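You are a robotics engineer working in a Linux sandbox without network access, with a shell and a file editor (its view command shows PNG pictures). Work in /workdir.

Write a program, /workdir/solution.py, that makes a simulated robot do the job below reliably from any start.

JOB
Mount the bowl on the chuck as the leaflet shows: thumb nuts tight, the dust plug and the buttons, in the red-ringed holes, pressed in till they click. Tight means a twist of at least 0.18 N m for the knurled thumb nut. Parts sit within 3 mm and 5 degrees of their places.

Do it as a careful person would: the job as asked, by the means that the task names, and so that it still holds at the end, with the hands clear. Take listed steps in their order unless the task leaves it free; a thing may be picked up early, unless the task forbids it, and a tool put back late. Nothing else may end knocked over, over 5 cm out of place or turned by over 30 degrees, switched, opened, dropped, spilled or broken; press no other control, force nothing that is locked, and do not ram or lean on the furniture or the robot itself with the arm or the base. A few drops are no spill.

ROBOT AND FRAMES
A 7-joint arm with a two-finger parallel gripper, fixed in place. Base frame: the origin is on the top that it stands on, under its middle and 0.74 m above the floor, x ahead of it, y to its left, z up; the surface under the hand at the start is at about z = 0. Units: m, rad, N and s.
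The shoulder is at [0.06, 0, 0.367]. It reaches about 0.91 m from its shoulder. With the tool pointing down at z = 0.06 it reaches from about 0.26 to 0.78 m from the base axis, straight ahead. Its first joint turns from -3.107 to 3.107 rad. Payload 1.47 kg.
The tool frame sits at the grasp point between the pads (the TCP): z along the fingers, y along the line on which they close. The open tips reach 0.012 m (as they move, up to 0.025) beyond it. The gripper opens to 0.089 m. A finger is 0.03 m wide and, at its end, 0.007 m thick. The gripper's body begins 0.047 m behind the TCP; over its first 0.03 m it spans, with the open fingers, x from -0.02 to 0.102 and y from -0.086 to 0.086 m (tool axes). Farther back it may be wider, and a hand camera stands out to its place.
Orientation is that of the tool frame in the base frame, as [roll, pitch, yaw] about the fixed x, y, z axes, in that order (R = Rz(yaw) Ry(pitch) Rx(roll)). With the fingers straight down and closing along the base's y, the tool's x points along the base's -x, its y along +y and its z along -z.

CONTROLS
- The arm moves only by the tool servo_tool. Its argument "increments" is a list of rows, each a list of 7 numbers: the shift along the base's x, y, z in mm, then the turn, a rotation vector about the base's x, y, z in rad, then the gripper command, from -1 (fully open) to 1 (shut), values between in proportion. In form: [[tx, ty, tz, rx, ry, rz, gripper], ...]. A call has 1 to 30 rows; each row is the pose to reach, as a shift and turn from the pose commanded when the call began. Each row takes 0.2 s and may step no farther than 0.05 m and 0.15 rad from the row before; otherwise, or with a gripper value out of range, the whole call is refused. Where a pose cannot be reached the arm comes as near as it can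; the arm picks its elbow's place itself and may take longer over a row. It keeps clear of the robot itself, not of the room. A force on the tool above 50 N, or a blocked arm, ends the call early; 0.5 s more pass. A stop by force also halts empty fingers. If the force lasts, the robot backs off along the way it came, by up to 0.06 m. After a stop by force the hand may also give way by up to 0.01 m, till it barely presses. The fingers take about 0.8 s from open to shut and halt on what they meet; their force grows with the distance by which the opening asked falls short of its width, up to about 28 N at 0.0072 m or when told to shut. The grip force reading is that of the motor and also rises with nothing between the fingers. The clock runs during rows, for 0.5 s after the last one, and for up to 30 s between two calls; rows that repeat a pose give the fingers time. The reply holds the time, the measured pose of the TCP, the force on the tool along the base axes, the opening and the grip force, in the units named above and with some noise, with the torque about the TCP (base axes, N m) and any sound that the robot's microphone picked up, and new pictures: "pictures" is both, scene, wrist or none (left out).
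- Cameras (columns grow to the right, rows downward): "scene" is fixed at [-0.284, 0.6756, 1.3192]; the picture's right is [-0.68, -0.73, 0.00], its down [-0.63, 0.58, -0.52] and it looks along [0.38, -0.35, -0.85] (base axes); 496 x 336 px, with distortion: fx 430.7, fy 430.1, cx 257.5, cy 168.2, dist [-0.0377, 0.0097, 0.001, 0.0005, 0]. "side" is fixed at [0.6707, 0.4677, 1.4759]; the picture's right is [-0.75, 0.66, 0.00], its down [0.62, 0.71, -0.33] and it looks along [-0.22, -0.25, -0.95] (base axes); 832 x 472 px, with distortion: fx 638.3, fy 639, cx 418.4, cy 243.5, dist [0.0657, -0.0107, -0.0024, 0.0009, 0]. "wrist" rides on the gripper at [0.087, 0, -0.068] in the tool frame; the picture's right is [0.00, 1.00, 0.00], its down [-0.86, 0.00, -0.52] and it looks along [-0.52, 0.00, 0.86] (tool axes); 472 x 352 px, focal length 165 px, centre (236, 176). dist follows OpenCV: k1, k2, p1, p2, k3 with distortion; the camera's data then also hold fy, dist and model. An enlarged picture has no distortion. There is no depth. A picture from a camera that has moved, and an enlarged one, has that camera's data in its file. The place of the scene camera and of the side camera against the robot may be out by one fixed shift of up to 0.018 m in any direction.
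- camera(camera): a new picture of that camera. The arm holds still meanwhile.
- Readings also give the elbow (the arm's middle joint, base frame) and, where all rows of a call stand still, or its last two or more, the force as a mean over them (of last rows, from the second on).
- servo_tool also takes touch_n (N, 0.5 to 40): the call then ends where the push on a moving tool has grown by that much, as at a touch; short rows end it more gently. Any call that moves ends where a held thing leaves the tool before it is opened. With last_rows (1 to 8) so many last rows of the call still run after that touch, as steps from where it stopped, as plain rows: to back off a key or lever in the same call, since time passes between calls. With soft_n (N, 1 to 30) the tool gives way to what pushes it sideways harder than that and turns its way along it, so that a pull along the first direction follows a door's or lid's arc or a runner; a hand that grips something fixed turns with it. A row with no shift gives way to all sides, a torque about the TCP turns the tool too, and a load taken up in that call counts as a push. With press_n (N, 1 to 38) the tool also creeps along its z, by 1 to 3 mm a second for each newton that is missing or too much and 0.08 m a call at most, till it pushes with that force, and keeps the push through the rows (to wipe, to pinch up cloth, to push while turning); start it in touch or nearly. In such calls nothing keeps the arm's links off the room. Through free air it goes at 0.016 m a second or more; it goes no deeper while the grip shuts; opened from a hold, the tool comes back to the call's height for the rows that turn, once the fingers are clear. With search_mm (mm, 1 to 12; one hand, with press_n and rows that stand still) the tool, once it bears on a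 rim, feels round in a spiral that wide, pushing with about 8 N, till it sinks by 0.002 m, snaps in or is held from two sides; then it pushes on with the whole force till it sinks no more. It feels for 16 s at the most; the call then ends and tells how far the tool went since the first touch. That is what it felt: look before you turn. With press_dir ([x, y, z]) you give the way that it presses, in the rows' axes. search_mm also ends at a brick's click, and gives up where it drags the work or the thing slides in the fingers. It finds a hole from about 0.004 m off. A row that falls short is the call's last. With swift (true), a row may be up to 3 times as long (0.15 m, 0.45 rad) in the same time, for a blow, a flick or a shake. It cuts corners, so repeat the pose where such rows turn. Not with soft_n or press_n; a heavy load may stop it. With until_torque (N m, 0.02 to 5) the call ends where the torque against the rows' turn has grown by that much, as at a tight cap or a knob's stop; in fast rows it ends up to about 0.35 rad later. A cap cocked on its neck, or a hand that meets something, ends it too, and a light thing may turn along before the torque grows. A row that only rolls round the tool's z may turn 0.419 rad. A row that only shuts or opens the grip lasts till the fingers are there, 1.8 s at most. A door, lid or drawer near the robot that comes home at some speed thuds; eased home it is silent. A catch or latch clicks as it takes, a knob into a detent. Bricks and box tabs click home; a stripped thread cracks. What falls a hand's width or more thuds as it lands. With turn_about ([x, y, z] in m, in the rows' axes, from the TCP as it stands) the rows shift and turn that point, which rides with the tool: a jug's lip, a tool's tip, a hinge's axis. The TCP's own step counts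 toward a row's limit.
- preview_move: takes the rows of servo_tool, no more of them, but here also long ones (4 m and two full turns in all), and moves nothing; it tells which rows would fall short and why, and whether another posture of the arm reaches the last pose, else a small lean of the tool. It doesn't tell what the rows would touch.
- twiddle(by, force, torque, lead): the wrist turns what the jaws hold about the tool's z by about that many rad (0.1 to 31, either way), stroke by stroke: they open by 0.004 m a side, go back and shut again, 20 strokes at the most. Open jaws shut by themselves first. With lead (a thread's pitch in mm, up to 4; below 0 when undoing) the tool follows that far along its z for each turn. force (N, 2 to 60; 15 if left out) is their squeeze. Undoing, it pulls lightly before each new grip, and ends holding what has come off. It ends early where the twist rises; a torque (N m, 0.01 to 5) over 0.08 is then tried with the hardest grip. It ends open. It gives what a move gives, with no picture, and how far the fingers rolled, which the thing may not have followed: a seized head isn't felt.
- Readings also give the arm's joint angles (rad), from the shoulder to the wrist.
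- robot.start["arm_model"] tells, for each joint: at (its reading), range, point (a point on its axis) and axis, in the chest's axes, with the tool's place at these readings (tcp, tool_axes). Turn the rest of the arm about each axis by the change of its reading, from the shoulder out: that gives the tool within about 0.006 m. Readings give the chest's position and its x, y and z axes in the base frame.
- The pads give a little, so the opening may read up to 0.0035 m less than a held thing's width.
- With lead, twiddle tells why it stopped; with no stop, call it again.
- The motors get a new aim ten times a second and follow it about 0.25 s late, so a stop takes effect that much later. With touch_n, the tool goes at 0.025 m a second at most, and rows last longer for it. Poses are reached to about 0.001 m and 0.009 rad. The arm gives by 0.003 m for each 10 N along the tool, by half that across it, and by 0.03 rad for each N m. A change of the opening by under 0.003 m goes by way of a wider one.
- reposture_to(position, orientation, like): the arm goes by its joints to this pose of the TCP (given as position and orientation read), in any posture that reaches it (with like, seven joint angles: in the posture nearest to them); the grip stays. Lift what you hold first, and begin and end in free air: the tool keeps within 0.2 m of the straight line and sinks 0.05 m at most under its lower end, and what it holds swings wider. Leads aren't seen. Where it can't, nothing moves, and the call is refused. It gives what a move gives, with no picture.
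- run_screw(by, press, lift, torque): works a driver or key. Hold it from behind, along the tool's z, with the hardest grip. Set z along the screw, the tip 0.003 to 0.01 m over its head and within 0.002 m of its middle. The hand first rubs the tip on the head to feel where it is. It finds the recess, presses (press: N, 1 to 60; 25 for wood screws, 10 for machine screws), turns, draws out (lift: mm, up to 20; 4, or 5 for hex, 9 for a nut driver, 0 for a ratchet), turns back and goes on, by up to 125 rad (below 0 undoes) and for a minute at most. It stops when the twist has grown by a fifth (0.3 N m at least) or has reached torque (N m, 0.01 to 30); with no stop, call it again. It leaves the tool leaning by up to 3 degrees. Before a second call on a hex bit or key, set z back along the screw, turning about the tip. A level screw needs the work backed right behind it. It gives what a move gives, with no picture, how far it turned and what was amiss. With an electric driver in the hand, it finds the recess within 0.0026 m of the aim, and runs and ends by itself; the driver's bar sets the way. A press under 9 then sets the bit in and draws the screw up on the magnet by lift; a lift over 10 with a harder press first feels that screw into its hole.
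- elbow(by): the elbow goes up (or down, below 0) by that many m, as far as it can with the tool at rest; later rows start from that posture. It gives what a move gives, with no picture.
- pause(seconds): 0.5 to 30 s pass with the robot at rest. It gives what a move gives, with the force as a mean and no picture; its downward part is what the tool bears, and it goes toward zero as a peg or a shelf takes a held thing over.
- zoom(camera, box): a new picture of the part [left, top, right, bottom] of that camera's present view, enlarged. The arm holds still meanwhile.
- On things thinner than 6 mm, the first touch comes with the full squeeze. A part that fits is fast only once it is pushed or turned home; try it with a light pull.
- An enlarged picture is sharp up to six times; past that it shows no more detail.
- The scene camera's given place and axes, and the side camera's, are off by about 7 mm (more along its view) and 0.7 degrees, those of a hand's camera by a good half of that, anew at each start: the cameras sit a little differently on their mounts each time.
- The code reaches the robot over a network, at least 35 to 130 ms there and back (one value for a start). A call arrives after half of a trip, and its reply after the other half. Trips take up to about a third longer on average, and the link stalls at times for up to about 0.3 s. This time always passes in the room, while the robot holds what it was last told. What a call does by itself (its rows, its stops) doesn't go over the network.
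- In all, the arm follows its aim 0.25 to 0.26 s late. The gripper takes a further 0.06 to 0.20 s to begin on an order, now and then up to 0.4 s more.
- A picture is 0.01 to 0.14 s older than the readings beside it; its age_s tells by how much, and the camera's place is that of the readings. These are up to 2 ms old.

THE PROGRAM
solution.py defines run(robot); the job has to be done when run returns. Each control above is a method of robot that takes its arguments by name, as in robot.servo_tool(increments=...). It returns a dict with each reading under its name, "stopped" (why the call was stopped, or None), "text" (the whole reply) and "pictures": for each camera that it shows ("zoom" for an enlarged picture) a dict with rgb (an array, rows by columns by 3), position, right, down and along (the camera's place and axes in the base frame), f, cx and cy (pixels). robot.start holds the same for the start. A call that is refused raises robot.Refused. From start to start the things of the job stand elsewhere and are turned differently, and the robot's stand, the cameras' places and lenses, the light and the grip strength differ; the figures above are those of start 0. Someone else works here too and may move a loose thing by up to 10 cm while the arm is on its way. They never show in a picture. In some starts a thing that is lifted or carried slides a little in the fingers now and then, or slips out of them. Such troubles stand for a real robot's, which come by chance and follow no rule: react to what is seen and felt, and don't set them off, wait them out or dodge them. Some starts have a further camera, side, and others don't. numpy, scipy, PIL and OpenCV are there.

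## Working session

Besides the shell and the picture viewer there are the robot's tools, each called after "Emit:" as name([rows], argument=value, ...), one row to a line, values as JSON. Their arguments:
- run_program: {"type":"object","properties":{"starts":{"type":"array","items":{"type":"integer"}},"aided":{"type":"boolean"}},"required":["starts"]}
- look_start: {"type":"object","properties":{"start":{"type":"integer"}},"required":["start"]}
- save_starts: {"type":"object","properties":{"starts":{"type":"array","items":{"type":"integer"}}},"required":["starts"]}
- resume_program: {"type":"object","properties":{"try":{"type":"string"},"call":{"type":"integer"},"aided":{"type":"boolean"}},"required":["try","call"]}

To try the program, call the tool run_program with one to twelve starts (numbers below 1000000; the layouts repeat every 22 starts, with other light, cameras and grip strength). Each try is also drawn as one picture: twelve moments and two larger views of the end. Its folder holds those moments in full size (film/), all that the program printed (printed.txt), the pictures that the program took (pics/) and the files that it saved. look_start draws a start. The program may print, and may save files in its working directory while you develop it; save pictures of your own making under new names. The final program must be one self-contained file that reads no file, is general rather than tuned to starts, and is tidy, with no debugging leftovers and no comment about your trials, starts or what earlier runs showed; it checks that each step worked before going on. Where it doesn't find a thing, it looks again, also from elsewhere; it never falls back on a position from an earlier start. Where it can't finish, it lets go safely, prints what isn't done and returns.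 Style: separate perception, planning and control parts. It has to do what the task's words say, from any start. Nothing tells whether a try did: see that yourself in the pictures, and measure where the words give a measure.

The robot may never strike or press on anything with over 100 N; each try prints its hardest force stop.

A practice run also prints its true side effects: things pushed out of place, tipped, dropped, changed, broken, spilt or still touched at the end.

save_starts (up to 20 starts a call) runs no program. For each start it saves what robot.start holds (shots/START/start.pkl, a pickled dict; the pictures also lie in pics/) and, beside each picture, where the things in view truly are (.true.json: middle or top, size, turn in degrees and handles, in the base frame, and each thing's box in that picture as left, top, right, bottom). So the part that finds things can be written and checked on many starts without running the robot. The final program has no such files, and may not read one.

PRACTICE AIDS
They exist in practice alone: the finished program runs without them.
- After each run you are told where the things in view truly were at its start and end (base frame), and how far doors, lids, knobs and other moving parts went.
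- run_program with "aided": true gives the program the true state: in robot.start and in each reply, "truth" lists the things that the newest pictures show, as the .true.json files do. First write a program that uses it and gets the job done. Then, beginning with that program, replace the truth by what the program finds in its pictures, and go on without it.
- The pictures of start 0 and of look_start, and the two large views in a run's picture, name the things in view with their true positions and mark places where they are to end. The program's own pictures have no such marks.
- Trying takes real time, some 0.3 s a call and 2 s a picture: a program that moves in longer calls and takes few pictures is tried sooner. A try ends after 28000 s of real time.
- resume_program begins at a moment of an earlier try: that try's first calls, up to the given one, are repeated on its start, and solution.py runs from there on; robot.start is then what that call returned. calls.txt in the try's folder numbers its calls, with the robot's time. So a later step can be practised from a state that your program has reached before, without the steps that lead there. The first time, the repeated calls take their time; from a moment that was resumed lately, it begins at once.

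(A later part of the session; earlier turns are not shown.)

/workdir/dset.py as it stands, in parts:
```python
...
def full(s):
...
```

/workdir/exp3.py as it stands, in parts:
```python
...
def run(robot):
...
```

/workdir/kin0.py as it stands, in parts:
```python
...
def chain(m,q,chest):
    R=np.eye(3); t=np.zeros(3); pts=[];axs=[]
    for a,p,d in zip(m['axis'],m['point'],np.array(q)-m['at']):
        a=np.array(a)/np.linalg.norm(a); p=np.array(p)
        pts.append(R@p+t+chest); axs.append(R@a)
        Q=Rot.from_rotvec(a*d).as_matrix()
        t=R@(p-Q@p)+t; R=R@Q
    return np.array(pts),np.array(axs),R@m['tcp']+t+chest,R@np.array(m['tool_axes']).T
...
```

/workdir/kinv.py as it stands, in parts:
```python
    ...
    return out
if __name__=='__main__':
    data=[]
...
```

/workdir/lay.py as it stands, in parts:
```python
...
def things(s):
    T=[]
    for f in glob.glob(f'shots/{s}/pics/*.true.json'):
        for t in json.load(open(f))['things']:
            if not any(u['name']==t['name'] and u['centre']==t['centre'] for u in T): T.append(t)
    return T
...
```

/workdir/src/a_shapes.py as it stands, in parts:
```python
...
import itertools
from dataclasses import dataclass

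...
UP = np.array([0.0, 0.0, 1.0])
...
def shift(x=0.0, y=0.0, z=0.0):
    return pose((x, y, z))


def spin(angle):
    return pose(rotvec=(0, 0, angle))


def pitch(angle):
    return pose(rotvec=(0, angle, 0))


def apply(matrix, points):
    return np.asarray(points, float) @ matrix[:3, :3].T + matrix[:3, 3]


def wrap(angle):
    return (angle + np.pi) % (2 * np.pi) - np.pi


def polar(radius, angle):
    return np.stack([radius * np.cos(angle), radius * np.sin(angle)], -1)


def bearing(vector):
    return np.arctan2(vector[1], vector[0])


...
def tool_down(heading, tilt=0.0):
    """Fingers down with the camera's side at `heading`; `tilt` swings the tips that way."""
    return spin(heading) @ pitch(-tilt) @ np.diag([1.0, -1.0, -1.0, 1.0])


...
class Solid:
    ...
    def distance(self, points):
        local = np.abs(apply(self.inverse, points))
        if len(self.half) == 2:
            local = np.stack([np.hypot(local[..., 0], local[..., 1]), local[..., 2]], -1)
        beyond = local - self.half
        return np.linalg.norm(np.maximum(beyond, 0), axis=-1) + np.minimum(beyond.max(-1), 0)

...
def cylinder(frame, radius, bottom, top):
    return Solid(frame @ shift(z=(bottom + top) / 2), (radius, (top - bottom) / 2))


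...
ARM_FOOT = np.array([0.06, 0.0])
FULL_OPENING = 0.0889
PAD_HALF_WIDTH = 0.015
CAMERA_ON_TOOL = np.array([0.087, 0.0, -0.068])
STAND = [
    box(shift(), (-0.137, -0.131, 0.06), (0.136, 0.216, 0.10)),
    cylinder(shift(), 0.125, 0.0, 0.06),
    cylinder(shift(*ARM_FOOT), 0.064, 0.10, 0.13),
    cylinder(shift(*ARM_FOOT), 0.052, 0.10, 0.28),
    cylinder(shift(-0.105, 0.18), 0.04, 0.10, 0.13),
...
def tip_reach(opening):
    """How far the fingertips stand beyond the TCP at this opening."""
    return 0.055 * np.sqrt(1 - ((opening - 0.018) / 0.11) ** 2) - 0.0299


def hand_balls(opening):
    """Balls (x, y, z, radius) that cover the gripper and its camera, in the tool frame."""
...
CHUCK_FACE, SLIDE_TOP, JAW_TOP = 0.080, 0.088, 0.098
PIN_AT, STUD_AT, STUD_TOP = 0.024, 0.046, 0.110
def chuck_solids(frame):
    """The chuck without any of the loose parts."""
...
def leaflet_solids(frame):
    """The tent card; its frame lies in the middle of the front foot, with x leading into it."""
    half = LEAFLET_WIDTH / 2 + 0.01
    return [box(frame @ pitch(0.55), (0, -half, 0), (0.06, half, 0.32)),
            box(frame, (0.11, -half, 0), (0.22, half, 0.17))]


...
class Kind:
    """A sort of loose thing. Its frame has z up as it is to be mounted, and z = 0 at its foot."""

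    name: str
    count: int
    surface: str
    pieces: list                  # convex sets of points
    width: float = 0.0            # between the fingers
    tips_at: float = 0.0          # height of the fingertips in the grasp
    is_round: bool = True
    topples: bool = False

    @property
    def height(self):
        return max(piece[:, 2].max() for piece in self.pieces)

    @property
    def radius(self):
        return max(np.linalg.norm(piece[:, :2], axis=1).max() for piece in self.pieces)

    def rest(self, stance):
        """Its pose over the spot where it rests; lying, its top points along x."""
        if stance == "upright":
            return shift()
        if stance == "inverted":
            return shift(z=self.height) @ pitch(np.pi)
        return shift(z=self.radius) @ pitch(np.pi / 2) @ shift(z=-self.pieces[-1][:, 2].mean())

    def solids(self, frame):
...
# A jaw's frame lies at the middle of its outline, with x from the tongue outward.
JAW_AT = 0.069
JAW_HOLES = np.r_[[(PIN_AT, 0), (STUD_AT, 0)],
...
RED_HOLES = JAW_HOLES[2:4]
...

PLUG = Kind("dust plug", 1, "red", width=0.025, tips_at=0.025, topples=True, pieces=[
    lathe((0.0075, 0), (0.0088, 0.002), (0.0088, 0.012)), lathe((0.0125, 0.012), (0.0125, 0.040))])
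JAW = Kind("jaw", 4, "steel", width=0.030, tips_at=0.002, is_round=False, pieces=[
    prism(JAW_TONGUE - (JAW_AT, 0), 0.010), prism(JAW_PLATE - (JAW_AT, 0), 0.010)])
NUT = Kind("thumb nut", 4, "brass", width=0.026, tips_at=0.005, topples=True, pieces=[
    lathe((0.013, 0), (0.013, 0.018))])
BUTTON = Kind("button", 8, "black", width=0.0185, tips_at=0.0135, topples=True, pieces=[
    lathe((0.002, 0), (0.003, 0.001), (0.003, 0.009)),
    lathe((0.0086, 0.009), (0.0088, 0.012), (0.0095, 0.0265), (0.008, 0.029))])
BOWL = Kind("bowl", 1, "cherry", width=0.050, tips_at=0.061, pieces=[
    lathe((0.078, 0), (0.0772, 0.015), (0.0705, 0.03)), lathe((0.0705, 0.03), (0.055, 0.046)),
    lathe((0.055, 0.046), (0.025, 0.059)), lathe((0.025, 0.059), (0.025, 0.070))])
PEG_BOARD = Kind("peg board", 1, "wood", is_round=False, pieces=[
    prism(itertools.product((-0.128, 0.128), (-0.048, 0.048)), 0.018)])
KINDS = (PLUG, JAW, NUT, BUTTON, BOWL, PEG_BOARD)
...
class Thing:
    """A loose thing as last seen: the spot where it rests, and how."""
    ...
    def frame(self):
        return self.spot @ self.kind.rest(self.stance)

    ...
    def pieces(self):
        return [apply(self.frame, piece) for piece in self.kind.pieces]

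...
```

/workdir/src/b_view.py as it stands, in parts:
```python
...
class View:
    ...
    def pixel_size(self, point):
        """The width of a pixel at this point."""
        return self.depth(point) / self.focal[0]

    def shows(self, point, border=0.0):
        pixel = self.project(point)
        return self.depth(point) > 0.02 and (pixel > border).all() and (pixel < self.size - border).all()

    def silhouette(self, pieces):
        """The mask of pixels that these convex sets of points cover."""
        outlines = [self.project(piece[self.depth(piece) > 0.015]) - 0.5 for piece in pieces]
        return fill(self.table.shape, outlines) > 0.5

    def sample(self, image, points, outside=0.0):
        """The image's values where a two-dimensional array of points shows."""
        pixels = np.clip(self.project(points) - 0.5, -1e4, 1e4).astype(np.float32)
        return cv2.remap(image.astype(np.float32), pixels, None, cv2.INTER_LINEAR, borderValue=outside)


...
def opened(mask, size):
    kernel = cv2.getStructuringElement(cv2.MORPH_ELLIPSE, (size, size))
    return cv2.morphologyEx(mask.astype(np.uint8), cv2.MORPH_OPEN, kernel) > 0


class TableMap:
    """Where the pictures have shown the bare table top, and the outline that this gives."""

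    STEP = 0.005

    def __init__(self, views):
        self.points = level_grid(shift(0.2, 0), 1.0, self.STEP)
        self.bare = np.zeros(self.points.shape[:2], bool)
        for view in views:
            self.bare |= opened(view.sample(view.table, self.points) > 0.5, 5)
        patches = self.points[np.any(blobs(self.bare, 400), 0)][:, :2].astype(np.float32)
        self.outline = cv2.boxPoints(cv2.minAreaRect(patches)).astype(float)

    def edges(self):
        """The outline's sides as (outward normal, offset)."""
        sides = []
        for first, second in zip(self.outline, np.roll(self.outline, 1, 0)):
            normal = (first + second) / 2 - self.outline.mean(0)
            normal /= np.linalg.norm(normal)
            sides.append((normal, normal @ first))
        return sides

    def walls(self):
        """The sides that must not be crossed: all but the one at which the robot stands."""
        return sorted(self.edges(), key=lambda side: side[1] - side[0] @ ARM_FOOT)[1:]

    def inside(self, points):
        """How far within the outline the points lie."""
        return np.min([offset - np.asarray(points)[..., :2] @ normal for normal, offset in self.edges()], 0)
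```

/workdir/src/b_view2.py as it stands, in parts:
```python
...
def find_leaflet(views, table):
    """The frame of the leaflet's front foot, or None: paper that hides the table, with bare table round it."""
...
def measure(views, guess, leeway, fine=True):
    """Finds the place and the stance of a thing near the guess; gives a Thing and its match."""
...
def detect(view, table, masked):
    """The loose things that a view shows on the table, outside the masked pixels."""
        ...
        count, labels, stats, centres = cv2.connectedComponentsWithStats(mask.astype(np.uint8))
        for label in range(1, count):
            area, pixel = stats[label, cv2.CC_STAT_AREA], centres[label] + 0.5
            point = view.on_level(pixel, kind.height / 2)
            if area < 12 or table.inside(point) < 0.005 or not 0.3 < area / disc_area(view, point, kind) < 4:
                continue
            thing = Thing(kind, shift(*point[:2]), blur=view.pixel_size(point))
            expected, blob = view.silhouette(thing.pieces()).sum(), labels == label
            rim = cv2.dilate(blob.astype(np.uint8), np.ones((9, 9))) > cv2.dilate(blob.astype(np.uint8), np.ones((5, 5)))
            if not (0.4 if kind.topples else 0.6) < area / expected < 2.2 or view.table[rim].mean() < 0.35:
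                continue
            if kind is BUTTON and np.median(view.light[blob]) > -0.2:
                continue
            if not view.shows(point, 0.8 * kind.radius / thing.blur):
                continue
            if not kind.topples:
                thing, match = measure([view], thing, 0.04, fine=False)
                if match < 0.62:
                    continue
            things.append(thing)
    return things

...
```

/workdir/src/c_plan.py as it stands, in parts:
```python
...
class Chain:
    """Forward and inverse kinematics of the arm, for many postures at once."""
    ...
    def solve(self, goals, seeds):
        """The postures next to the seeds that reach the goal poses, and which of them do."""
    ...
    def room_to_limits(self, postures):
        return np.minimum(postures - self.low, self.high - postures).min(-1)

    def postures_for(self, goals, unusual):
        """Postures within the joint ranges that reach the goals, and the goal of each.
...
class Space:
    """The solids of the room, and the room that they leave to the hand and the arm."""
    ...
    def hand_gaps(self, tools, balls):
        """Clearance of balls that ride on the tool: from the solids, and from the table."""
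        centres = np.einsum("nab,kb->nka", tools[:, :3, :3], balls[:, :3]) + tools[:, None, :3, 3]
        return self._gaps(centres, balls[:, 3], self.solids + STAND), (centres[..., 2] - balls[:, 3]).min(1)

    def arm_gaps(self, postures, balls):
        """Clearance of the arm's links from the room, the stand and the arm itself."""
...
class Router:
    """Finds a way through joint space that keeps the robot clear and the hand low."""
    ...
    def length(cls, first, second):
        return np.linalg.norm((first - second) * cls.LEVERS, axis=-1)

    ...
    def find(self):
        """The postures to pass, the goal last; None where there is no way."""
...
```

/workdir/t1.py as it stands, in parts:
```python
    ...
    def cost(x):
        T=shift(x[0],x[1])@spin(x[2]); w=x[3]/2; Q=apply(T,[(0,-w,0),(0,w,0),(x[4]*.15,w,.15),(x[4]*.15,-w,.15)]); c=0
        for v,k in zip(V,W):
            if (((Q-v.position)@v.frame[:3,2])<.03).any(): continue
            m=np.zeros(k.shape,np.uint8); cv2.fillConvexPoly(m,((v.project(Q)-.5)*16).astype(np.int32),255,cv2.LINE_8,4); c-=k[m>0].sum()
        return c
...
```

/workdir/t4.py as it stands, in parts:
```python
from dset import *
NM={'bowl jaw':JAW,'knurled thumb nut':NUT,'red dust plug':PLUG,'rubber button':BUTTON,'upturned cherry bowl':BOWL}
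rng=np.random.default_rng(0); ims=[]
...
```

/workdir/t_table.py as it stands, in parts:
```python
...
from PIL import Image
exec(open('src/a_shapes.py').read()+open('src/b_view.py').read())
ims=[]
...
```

View /workdir/tmp/m.png

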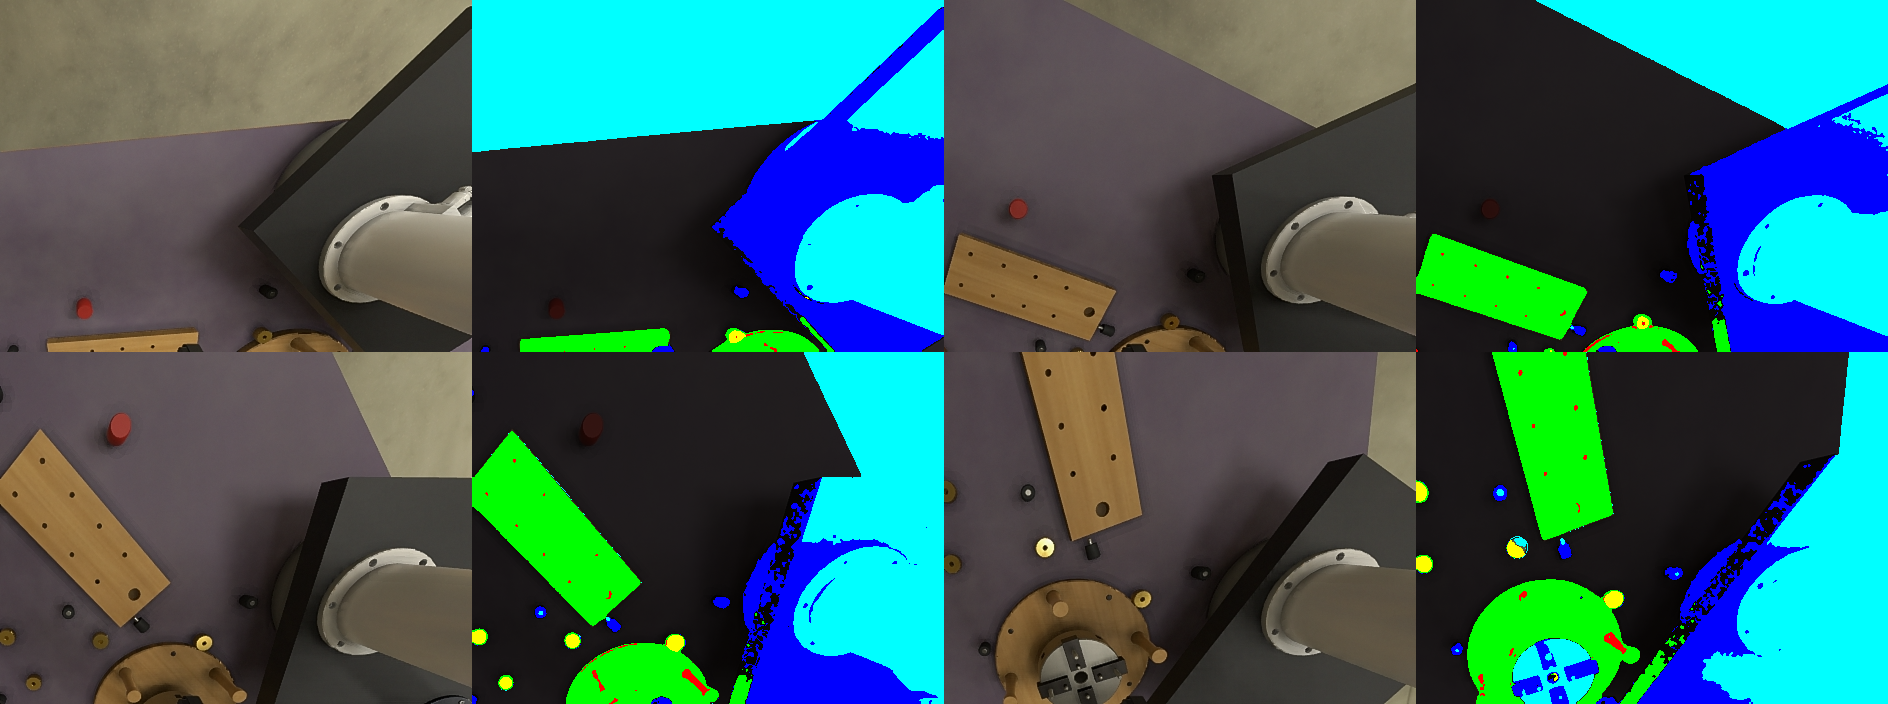

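```bash
cd /workdir && python - <<'EOF'
import re
p='src/a_shapes.py'; s=open(p).read()
s=s.replace("""    is_round: bool = True
    topples: bool = False
""","""    leans: tuple = (0.0,)         # tilts of the tool with which it can be mounted
    is_round: bool = True
    topples: bool = False
    taper: float = 0.0            # slope of its side
""")
s=s.replace("""        return shift(z=self.radius) @ pitch(np.pi / 2) @ shift(z=-self.pieces[-1][:, 2].mean())
""","""        lying = pitch(np.pi / 2 - self.taper) @ shift(z=-self.pieces[-1][:, 2].mean())
        return shift(z=-apply(lying, self.pieces[-1])[:, 2].min()) @ lying
""")
s=s.replace('''PLUG = Kind("dust plug", 1, "red", width=0.025, tips_at=0.025, topples=True, pieces=[''','''LEANS = (0.0, 0.2, -0.2, 0.35, -0.35, 0.5)
PLUG = Kind("dust plug", 1, "red", width=0.025, tips_at=0.025, leans=LEANS, topples=True, pieces=[''')
s=s.replace('''JAW = Kind("jaw", 4, "steel", width=0.030, tips_at=0.002, is_round=False, pieces=[''','''JAW = Kind("jaw", 4, "steel", width=0.030, tips_at=0.002, leans=LEANS[:5], is_round=False, pieces=[''')
s=s.replace('''BUTTON = Kind("button", 8, "black", width=0.0185, tips_at=0.0135, topples=True, pieces=[''','''BUTTON = Kind("button", 8, "black", width=0.0185, tips_at=0.0135, leans=LEANS, topples=True, taper=0.05, pieces=[''')
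s=s.replace('''BOWL = Kind("bowl", 1, "cherry", width=0.050, tips_at=0.061, pieces=[''','''BOWL = Kind("bowl", 1, "cherry", width=0.050, tips_at=0.0605, leans=LEANS, pieces=[''')
s+='''

def seats_on(chuck):
    """Every part where it belongs on the chuck, in the leaflet's order."""
    slides = [chuck @ spin(quarter * np.pi / 2) for quarter in range(4)]
    jaws = [slide @ shift(JAW_AT, 0, SLIDE_TOP) for slide in slides]
    return ([Thing(PLUG, chuck @ shift(z=CHUCK_FACE - PLUG_STEM))]
            + [Thing(JAW, jaw) for jaw in jaws]
            + [Thing(NUT, slide @ shift(STUD_AT, 0, JAW_TOP)) for slide in slides]
            + [Thing(BUTTON, jaw @ shift(*hole - BUTTON_PIN * UP)) for jaw in jaws for hole in RED_HOLES]
            + [Thing(BOWL, chuck @ shift(z=JAW_TOP))])
'''
s=s.replace("LEANS = (0.0,","PLUG_STEM, BUTTON_PIN, RING_RADIUS = 0.012, 0.009, 0.00625\nLEANS = (0.0,")
open(p,'w').write(s)

p='src/b_view.py'; s=open(p).read()
s=s.replace('''        self.bare = np.zeros(self.points.shape[:2], bool)
        for view in views:
            self.bare |= opened(view.sample(view.table, self.points) > 0.5, 5)
        patches''','''        self.bare = np.zeros(self.points.shape[:2], bool)
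        for view in views:
            self.note(view)
        patches''')
s=s.replace('''    def edges(self):
''','''    def note(self, view):
        self.bare |= opened(view.sample(view.table, self.points) > 0.5, 5)

    def edges(self):
''')
s=s.replace('''class TableMap:''','''def widened(mask, pixels):
    return cv2.dilate(mask.astype(np.uint8), np.ones((2 * pixels + 1, 2 * pixels + 1))) > 0


class TableMap:''')
open(p,'w').write(s)

p='src/b_view2.py'; s=open(p).read()
s=s.replace('''            rim = cv2.dilate(blob.astype(np.uint8), np.ones((9, 9))) > cv2.dilate(blob.astype(np.uint8), np.ones((5, 5)))
''','''            rim = widened(blob, 4) & ~widened(blob, 2)
''')
s=s.replace("0.8 * kind.radius / thing.blur","min(0.8 * kind.radius, 0.03) / thing.blur")
s+='''

class Scene:
    """What is known of the table and of all that stands on it."""

    def __init__(self, table, fixed):
        self.table, self.fixed = table, fixed
        self.things, self.mounted = [], []

    def solids(self, without=None):
        others = [thing for thing in self.things + self.mounted if thing is not without]
        return self.fixed + [solid for thing in others for solid in thing.solids()]

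    def loose(self, kind):
        return [thing for thing in self.things if thing.kind is kind]

    def note(self, view):
        """Forgets the things whose place the view shows bare, and adds those that it shows."""
        self.table.note(view)
        self.things = [thing for thing in self.things if bare_share(view, thing) < 0.7]
        known = self.fixed + [solid for thing in self.mounted for solid in thing.solids()]
        masked = widened(view.hidden, 2) | view.silhouette([solid.outline() for solid in known])
        for new in detect(view, self.table, masked):
            same = [thing for thing in self.loose(new.kind)
                    if np.linalg.norm(thing.spot[:2, 3] - new.spot[:2, 3]) < max(0.018, 0.7 * new.kind.radius)]
            if not same:
                self.things.append(new)
            elif new.blur < same[0].blur:
                same[0].spot, same[0].stance, same[0].blur = new.spot, new.stance, new.blur

    def unseen(self):
        """A mask over the table's map: places not seen bare, with no known thing on them."""
        points = self.table.points
        mask = ~self.table.bare & (self.table.inside(points) > 0.01)
        mask &= np.linalg.norm(points[..., :2] - ARM_FOOT, axis=-1) < 0.92
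        for solid in self.solids() + STAND:
            mask[mask] = solid.distance(points[mask]) > 0.012
        return opened(mask, 3)


def bare_share(view, thing):
    """How much of the thing's outline shows the bare table; 0 if the view can't tell."""
    if not view.shows(thing.middle, 5) or view.pixel_size(thing.middle) > thing.kind.radius / 4:
        return 0.0
    outline = view.silhouette(thing.pieces())
    return (view.table & outline & ~view.hidden).sum() / max(outline.sum(), 1)
'''
open(p,'w').write(s)
EOF
cat > src/c_plan2.py <<'EOF'


@dataclass(eq=False)
class Hold:
    """A way to hold a part: the tool's pose in the part's frame, and what the part can do from there."""

    kind: Kind
    tool: np.ndarray
    width: float
    cost: float
    ends: str = "seated"          # or the stance in which it is put back on the table

    def balls(self):
        """Balls that cover the shut hand and the part, in the tool frame."""
        points = np.vstack([piece[::4 if self.kind.is_round else 1] for piece in self.kind.pieces])
        points = apply(np.linalg.inv(self.tool), np.vstack([points, (points + np.roll(points, 2, 0)) / 2]))
        return np.vstack([hand_balls(self.width), np.c_[points, np.full(len(points), 0.0005)]])


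def holding_pose(kind, lean, rests):
    """The tool's pose in a part's frame, as deep as leaves the fingertips clear of what the part rests on.

    A rest is counted in quarter turns from upright: 1 and -1 are lying, 2 is inverted."""
    turned, tip, clear = tool_down(0, lean), tip_reach(kind.width), 0.0025
    corners = apply(turned, [(-PAD_HALF_WIDTH, 0, tip), (PAD_HALF_WIDTH, 0, tip)])
    tilt = wrap(lean - rests[0] * np.pi / 2)
    pinch = apply(turned, (-0.008 * np.clip(tilt / 0.6, -1, 1), 0, tip - 0.008))
    x, z = -pinch[0], kind.pieces[-1][:, 2].mean() - pinch[2]
    if kind is JAW:
        x = TONGUE_GRIP - JAW_AT - corners[:, 0].mean()
    if 0 in rests:
        z = (clear if any(rests) else kind.tips_at) - corners[:, 2].min()
    if 2 in rests:
        z = kind.height - clear - corners[:, 2].max()
    for side in {1, -1} & set(rests):
        x = side * (kind.radius - clear - (side * corners[:, 0]).max())
    return shift(x, 0, z) @ turned


def holds_to_mount(kind):
    holds = [Hold(kind, holding_pose(kind, lean, [0]), kind.width, 2 * abs(lean)) for lean in kind.leans]
    if kind is JAW:
        about_grip = shift(TONGUE_GRIP - JAW_AT) @ spin(np.pi) @ shift(JAW_AT - TONGUE_GRIP)
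        holds += [Hold(kind, about_grip @ hold.tool, hold.width, hold.cost + 1.5) for hold in holds]
    return holds


def holds_to_move(kind, stance):
    """Holds with which a part can be put elsewhere on the table; if it is not upright, a quarter turn nearer to that."""
    rests = {"upright": [0], "lying": [1, -1], "inverted": [2]}[stance]
    if kind is JAW:
        return [Hold(kind, hold.tool, hold.width, hold.cost, stance) for hold in holds_to_mount(kind)]
    holds = [Hold(kind, holding_pose(kind, tilt + rest * np.pi / 2, [rest]), kind.width, 4 + abs(tilt), stance)
             for rest in rests for tilt in (-0.3, 0, 0.25, 0.5, 0.7, 0.9, 1.05, 1.2)]
    if stance == "upright":
        return holds
    higher, lower = {"lying": ("upright", 0), "inverted": ("lying", 1)}[stance]
    for tilt in (-0.27, -0.35):
        holds.append(Hold(kind, holding_pose(kind, tilt + (lower + 1) * np.pi / 2, [lower + 1, lower]), kind.width, 0, higher))
        holds.append(Hold(kind, holding_pose(kind, tilt - lower * np.pi / 2, [-lower, 2 if lower else -1]), kind.width, 1.5, higher))
    if stance == "lying":
        middle = apply(kind.rest(stance), (0, 0, kind.height / 2))
        tool = shift(middle[0], 0, tip_reach(kind.height) + 0.0025) @ tool_down(np.pi / 2)
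        holds.append(Hold(kind, np.linalg.inv(kind.rest(stance)) @ tool, kind.height, 6, stance))
    return holds


@dataclass(eq=False)
class Way:
    """Poses that the tool passes in straight lines: in from free air, to the goal in the middle, and out again."""

    poses: np.ndarray
    cost: float
    hold: Hold = None
    opening: float = FULL_OPENING
    thing: Thing = None           # the part as it stands at the goal
    posture: np.ndarray = None    # at the first pose


class Planner:
    """Chooses viewpoints, holds and ways that keep the robot clear of the scene."""

    FLOOR = 0.075                 # routes stay above this, as loose things may have been moved
    HOVER, HOVER_ON_CHUCK = 0.10, 0.145

    def __init__(self, chain, scene):
        self.chain, self.scene = chain, scene

    def space(self, without=None, floor=False):
        solids = self.scene.solids(without) + [cylinder(shift(), 1.5, 0, self.FLOOR)] * floor
        return Space(self.chain, solids, self.scene.table.walls())

    def route(self, start, goal, balls):
        return Router(self.space(floor=True), balls, start, goal).find()

    def followable(self, ways, posture, balls, without=None):
        """The ways that the arm can follow, each with a posture to begin in; the best first."""
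        if not ways:
            return []
        space, ways = self.space(without), sorted(ways, key=lambda way: way.cost)
        poses = np.array([way.poses for way in ways])
        usual, unusual = self.chain.postures_for(poses[:, 0], False), self.chain.postures_for(poses[:40, 0], True)
        near, reached = self.chain.solve(poses[:40, 0], np.tile(posture, (len(poses[:40]), 1)))
        firsts = np.vstack([usual[0], unusual[0], near[reached]])
        owners = np.concatenate([usual[1], unusual[1], np.nonzero(reached)[0]])
        if not len(firsts):
            return []
        postures, gaps, room = firsts, np.inf, np.inf
        for step in range(poses.shape[1]):
            postures, reached = self.chain.solve(poses[owners, step], postures)
            gaps = np.minimum(gaps, np.where(reached, space.arm_gaps(postures, balls), -1))
            room = np.minimum(room, np.minimum(self.chain.room_to_limits(postures), postures[:, 3] - 0.45))
        costs = np.array([way.cost for way in ways])[owners] + 0.6 * Router.length(firsts, posture)
        costs += 50 * np.maximum(0.025 - gaps, 0) + 4 * np.maximum(0.3 - room, 0)
        costs += 0.5 * np.abs(firsts[:, 2]) + 0.3 * np.abs(firsts[:, 4])
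        wrist_room = np.array([0.0 if way.hold is None or way.hold.kind is not NUT or way.hold.ends != "seated"
                               else 1.0 for way in ways])[owners]
        costs += wrist_room * 2 * np.maximum(np.abs(firsts[:, 6]) - 1.2, 0)
        order = [index for index in np.argsort(costs) if gaps[index] > 0.003 and room[index] > 0.06]
        return [replace(ways[owners[index]], cost=costs[index], posture=firsts[index]) for index in order]

    def viewpoints(self, target, distance, posture, without=None, unlike=None):
        """Poses from which the hand camera sees a point: from above, or from another side than `unlike`."""
        tools, sights, costs = [], [], []
        for heading, tilt, ray, farther in itertools.product(
                np.radians(np.arange(0, 360, 24)), (0, 0.35, 0.7, 1.0), (0.03, 0.5), (0, 0.08, 0.2)):
            turned = tool_down(heading, tilt)
            sights.append(turned[:3, :3] @ (-np.sin(ray), 0, np.cos(ray)))
            tools.append(shift(*target - (distance + farther) * sights[-1]) @ turned @ shift(*-CAMERA_ON_TOOL))
            costs.append(5 * farther + 0.3 * tilt)
        tools, sights = np.array(tools), np.array(sights)
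        costs += np.arccos(-sights[:, 2]) * (1.5 if unlike is None else 0.3)
        if unlike is not None:
            costs += 6 * np.maximum(0.55 - np.arccos(np.clip(sights @ unlike, -1, 1)), 0)
        along = np.linspace(0.02, distance, 20)
        lines = target - along[:, None] * sights[:, None]
        beside = np.min([solid.distance(lines) for solid in self.scene.solids(without) + STAND], (0, 2))
        costs += 150 * np.maximum(0.02 - beside, 0)
        balls = hand_balls(FULL_OPENING)
        gaps = self.space(floor=True).hand_gaps(tools, balls)[0]
        ways = [Way(tool[None], cost) for tool, cost, gap, free in zip(tools, costs, gaps, beside)
                if gap > 0.015 and free > 0]
        return self.followable(ways, posture, balls)

    def _legs(self, space, goals, balls, sidesteps, height):
        """For each goal, the roomiest way up to free air by one of the sidesteps: its poses, room and cost."""
        options = []
        for sidestep in sidesteps:
            near, hover = goals.copy(), goals.copy()
            near[:, :3, 3] += sidestep
            lowest = space.hand_gaps(near, balls)[1]
            hover[:, :3, 3] = near[:, :3, 3] + np.maximum(height - lowest, 0.02)[:, None] * UP
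            passed = np.concatenate([np.linspace(goals, near, 5), np.linspace(near, hover, 8)[1:]])
            gaps = space.hand_gaps(passed.reshape(-1, 4, 4), balls)[0].reshape(len(passed), -1)
            costs = 150 * np.maximum(0.012 - gaps[1:].min(0), 0) + 6 * np.linalg.norm(near - goals, axis=(1, 2))
            options.append((np.stack([goals, near, hover], 1), gaps[0], gaps[1:].min(0), costs))
        best = np.argmin([costs for *_, costs in options], 0), np.arange(len(goals))
        return [np.array(column)[best] for column in zip(*options)]

    def _ways(self, thing, hold, purpose):
        """The ways to a part's place with this hold: to "take" it, to "leave" it there, or to "seat" it."""
        space = self.space(thing)
        turns = [0] if not thing.kind.is_round else [0, np.pi] if thing.stance == "lying" else np.radians(np.arange(0, 360, 15))
        goals = np.array([thing.frame @ spin(turn) @ hold.tool for turn in turns])
        goals = goals[space.hand_gaps(goals, hand_balls(hold.width + 0.006))[0] > 0.001]
        if len(goals):
            body = hand_balls(hold.width + 0.016)
            goals = goals[(space.hand_gaps(goals, body[body[:, 3] > 0])[1] > 0.003) & (goals[:, 2, 2] < -0.2)]
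        if not len(goals):
            return []
        outward = np.r_[polar(1, bearing(thing.spot[:2, 3])), 0.3]
        backs = [0] if purpose != "take" else (0, 0.04, 0.08)
        height = self.HOVER_ON_CHUCK if purpose == "seat" else self.HOVER
        loaded, at_goal, beyond, loaded_costs = self._legs(space, goals, hold.balls(), [back * outward for back in backs], height)
        if purpose == "seat":
            loaded_costs, beyond = np.zeros(len(goals)), np.ones(len(goals))
        ways = {}
        for spare, narrow in ((0.016, 0.0), (0.007, 0.7)):
            opening = hold.width + spare
            empty, first, later, costs = self._legs(
                space, goals, hand_balls(opening), [-back * goals[:, :3, 2] for back in backs], height)
            costs += hold.cost + narrow + loaded_costs + 100 * np.maximum(0.012 - first, 0)
            for index in np.nonzero((np.minimum(first, later) > 0.001) & (beyond > np.minimum(at_goal, 0.002) - 0.001))[0]:
                inward, away = (empty, loaded) if purpose == "take" else (loaded, empty)
                if index not in ways or costs[index] < ways[index].cost:
                    ways[index] = Way(np.concatenate([inward[index, :0:-1], away[index]]), costs[index], hold, opening, thing)
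        return list(ways.values())

    def _best_ways(self, things, holds, purpose, posture):
        ways = [way for thing in things for hold in holds for way in self._ways(thing, hold, purpose)]
        return self.followable(ways, posture, hand_balls(holds[0].width + 0.016), things[0]) if ways else []

    def free_spots(self, thing):
        """Places in easy reach with much room round them, the best first and well apart."""
        points = self.scene.table.points[::4, ::4].reshape(-1, 3)
        radius = np.linalg.norm(points[:, :2] - ARM_FOOT, axis=1)
        usable = (self.scene.table.inside(points) > 0.12) & (radius > 0.3) & (radius < 0.68)
        points, radius = points[usable], radius[usable]
        room = np.min([solid.distance(points + 0.01 * UP) for solid in self.scene.solids(thing) + STAND], 0)
        room -= thing.kind.radius
        costs = 30 * np.maximum(0.09 - room, 0) + 4 * np.abs(radius - 0.45)
        costs += np.linalg.norm(points - thing.spot[:3, 3], axis=1) + 10 * (room < 0.02)
        costs += 3 * (np.linalg.norm(points - thing.spot[:3, 3], axis=1) < 0.03) * (thing.failures > 0)
        spots = []
        for _ in range(4):
            spots.append(points[costs.argmin()])
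            costs[np.linalg.norm(points - spots[-1], axis=1) < 0.09] = np.inf
        return spots

    def put_down(self, thing, hold, posture):
        """Ways to put a held part on a free spot of the table."""
        headings = [0] if hold.kind.is_round and hold.ends != "lying" else np.radians(np.arange(0, 360, 30))
        for spot in self.free_spots(thing):
            places = [Thing(hold.kind, shift(*spot) @ spin(heading), hold.ends) for heading in headings]
            ways = self._best_ways(places, [hold], "leave", posture)
            if ways:
                return ways
        return []

    def seat(self, seat, holds, posture):
        return self._best_ways([seat], holds, "seat", posture)

    def take(self, thing, seat, posture):
        """Ways to take a part: to go straight to its seat if that can be, else to stand better on the table."""
        if thing.stance == "upright":
            seat_costs = {}
            for way in self.seat(seat, holds_to_mount(thing.kind), posture):
                seat_costs.setdefault(way.hold, way.cost)
            holds = [replace(hold, cost=cost) for hold, cost in seat_costs.items()]
            ways = self._best_ways([thing], holds, "take", posture)
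            if ways:
                return ways
        return self._best_ways([thing], holds_to_move(thing.kind, thing.stance), "take", posture)
EOF
sed -i 's/from dataclasses import dataclass/from dataclasses import dataclass, replace/; s/^JAW_AT = 0.069/JAW_AT, TONGUE_GRIP = 0.069, 0.0415/' src/a_shapes.py
cat > t7.py <<'EOF'
from dset import *
import json
NM={'bowl jaw':JAW,'knurled thumb nut':NUT,'red dust plug':PLUG,'rubber button':BUTTON,'upturned cherry bowl':BOWL,'peg board':PEG_BOARD}
def desc(w):
    g=w.poses[len(w.poses)//2]; return 'ends %s cost %.1f tilt %.2f open %.0f side %.0f/%.0f q %s'%(w.hold.ends,w.cost,np.arccos(-g[2,2])*np.sign(g[2,0]),(w.opening-w.hold.width)*1e3,1e3*np.linalg.norm(w.poses[1]-g),1e3*np.linalg.norm(w.poses[3]-g),np.round(w.posture,1))
def scene_of(s):
    D=full(s); sc=Scene(D['tm'],chuck_solids(D['C'])+leaflet_solids(find_leaflet(D['S'],D['tm'])))
    for v in D['S']+D['V']: sc.note(v)
    groups={}
    for t,v,T,w in D['P']: groups.setdefault((t['name'],*t['centre']),[t,[]])[1].append(v)
    for t,vs in groups.values():
        th,m=measure(vs,Thing(NM[t['name']],shift(*t['centre'][:2])),.015)
        sc.things=[u for u in sc.things if not(u.kind is th.kind and np.linalg.norm(u.spot[:2,3]-th.spot[:2,3])<.025)]+[th]
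    return D,sc
if __name__=='__main__':
  for s in map(int,sys.argv[1:]):
    D,sc=scene_of(s); ch=Chain(D['start']); pl=Planner(ch,sc); q=np.array([0,0,0,2,0,1.1,0])
    print('start',s,[len(sc.loose(k)) for k in KINDS],D['C'][:2,3])
    for seat in seats_on(D['C']):
        L=sc.loose(seat.kind)
        if not L: print('  none',seat.kind.name); sc.mounted.append(seat); continue
        th=L[0]; t0=time.time()
        for n in range(4):
            w=pl.take(th,seat,q)
            if not w: print('  NO WAY',th.kind.name,th.stance,th.spot[:2,3]); break
            w=w[0]; sc.things.remove(th); odd=w.hold.ends!='seated' or w.cost>3
            if odd: print('  ',th.kind.name,th.stance,th.spot[:2,3],desc(w))
            if w.hold.ends=='seated':
                p=pl.seat(seat,[w.hold],q)
                if odd or not p: print('      seat',desc(p[0]) if p else None)
                break
            p=pl.put_down(th,w.hold,q)
            if not p: print('  NO PUT'); break
            th=p[0].thing; sc.things.append(th); print('      put',th.spot[:2,3],desc(p[0]))
        if th in sc.things: sc.things.remove(th)
        sc.mounted.append(seat)
    print('  last dt %.1f'%(time.time()-t0))
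EOF
time python t7.py 0 7
```

```text
start 0 [1, 4, 4, 8, 1, 1] [0.3288 0.0713]
   thumb nut upright [0.4771 0.1279] ends seated cost 5.6 tilt 0.00 open 16 side 80/0 q [ 0.3  0.3 -0.   2.4  0.   0.5  0.3]
      seat ends seated cost 5.5 tilt 0.00 open 16 side 0/0 q [ 0.3 -0.6 -0.   3.  -0.   0.7  0. ]
   button upright [ 0.152 -0.225] ends seated cost 3.1 tilt -0.35 open 16 side 0/0 q [-1.  -0.1  0.   2.8 -0.4  0.7 -0.4]
      seat ends seated cost 4.4 tilt -0.35 open 16 side 0/0 q [0.3 0.1 0.  2.3 0.  1.1 0. ]
   button upright [ 0.1384 -0.0558] ends upright cost 8.8 tilt 1.20 open 16 side 40/84 q [ 0.3  0.7 -0.7  2.4  0.3  1.5  2.7]
      put [ 0.5 -0.1] ends upright cost 6.8 tilt 1.20 open 16 side 0/0 q [-2.   1.2  1.1  2.5  0.3  0.3 -2.2]
   button upright [ 0.5 -0.1] ends seated cost 3.2 tilt -0.35 open 16 side 0/0 q [-0.2  0.5  0.   1.9  0.   1.   0. ]
      seat ends seated cost 5.3 tilt -0.35 open 16 side 0/0 q [ 0.2 -0.4  0.   2.9 -0.   1.1 -0. ]
   button upright [ 0.336  -0.0686] ends seated cost 5.4 tilt -0.35 open 16 side 80/84 q [-0.5  0.   0.   2.6  0.4  0.8  0.5]
      seat ends seated cost 4.6 tilt -0.35 open 16 side 0/0 q [-0.  -0.3  0.   2.7 -0.   1.  -0. ]
  last dt 5.6
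start 7 [1, 4, 4, 8, 1, 1] [0.3291 0.0698]
   dust plug lying [ 0.2125 -0.0699] ends upright cost 2.5 tilt -0.27 open 16 side 0/0 q [-1.4  0.1  0.4  2.8 -2.7 -0.5 -2.5]
      put [ 0.12 -0.44] ends upright cost 1.3 tilt 1.30 open 16 side 0/0 q [-0.8  0.9 -0.2  1.7 -0.8  1.6  2.7]
   thumb nut upright [0.4503 0.1736] ends upright cost 5.6 tilt -0.30 open 16 side 40/42 q [ 0.5  0.4 -0.   2.1 -0.1  0.9 -0.2]
      put [0.42 0.28] ends upright cost 4.6 tilt -0.30 open 16 side 0/0 q [0.6 0.5 0.  2.  0.  1.  0.1]
   thumb nut upright [0.42 0.28] ends seated cost 3.0 tilt 0.00 open 16 side 0/0 q [ 0.7  0.3  0.   2.3  0.   0.5 -0.1]
      seat ends seated cost 5.5 tilt 0.00 open 16 side 0/0 q [ 0.3 -0.6  0.   3.   0.   0.7  0. ]
  NO WAY button upright [ 0.2086 -0.0093]
   button upright [ 0.0642 -0.3131] ends seated cost 3.2 tilt -0.20 open 16 side 0/0 q [-1.6  0.1  0.   2.6  0.   0.7  0. ]
      seat ends seated cost 4.8 tilt -0.20 open 16 side 0/0 q [-0.  -0.4  0.   2.9 -0.   0.9 -0. ]
  last dt 5.7
real	3m14.983s
user	3m13.464s
sys	0m0.571s
```

```bash
cd /workdir && cat > t8.py <<'EOF'
from t7 import *
import cProfile,pstats
D,sc=scene_of(7); ch=Chain(D['start']); pl=Planner(ch,sc); q=np.array([0,0,0,2,0,1.1,0])
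th=min(sc.things,key=lambda t:np.linalg.norm(t.spot[:2,3]-(.2086,-.009))); S=seats_on(D['C'])
sc.things=[t for t in sc.things if t.kind is not PLUG]
w=pl.take(th,S[9],q); print(desc(w[0]) if w else None)
sc.mounted=S[:9]
for h in holds_to_move(BUTTON,'upright'): print(len(pl._ways(th,h,'take')),end=' ')
th=sc.loose(BUTTON)[0]
cProfile.run('w=pl.take(th,S[9],q)','tmp/p'); pstats.Stats('tmp/p').sort_stats('cumtime').print_stats(18)
EOF
python t8.py | cut -c1-150
```

```text
ends seated cost 4.0 tilt 0.35 open 16 side 0/0 q [-0.1  0.3  0.4  2.6  2.8 -0.7  0. ]
0 0 0 0 0 0 0 0 Tue Dec 22 19:51:32 2026    tmp/p

         546758 function calls in 6.176 seconds

   Ordered by: cumulative time
   List reduced from 197 to 18 due to restriction <18>

   ncalls  tottime  percall  cumtime  percall filename:lineno(function)
        1    0.000    0.000    6.177    6.177 {built-in method builtins.exec}
        1    0.000    0.000    6.177    6.177 <string>:1(<module>)
        1    0.000    0.000    6.177    6.177 <string>:1105(take)
        2    0.001    0.001    6.176    3.088 <string>:1071(_best_ways)
       12    0.005    0.000    5.203    0.434 <string>:1042(_ways)
      168    0.027    0.000    5.125    0.031 <string>:776(hand_gaps)
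      198    0.328    0.002    5.067    0.026 <string>:763(_gaps)
       36    0.006    0.000    5.022    0.140 <string>:1027(_legs)
    15517    0.933    0.000    4.526    0.000 <string>:85(distance)
        1    0.000    0.000    3.233    3.233 <string>:1102(seat)
    38835    2.711    0.000    2.711    0.000 {method 'reduce' of 'numpy.ufunc' objects}
    17087    0.012    0.000    1.765    0.000 {method 'max' of 'numpy.ndarray' objects}
        2    0.004    0.002    0.971    0.486 <string>:978(followable)
    15541    0.707    0.000    0.711    0.000 <string>:41(apply)
      685    0.538    0.001    0.538    0.001 {built-in method numpy._core._multiarray_umath.c_einsum}
```

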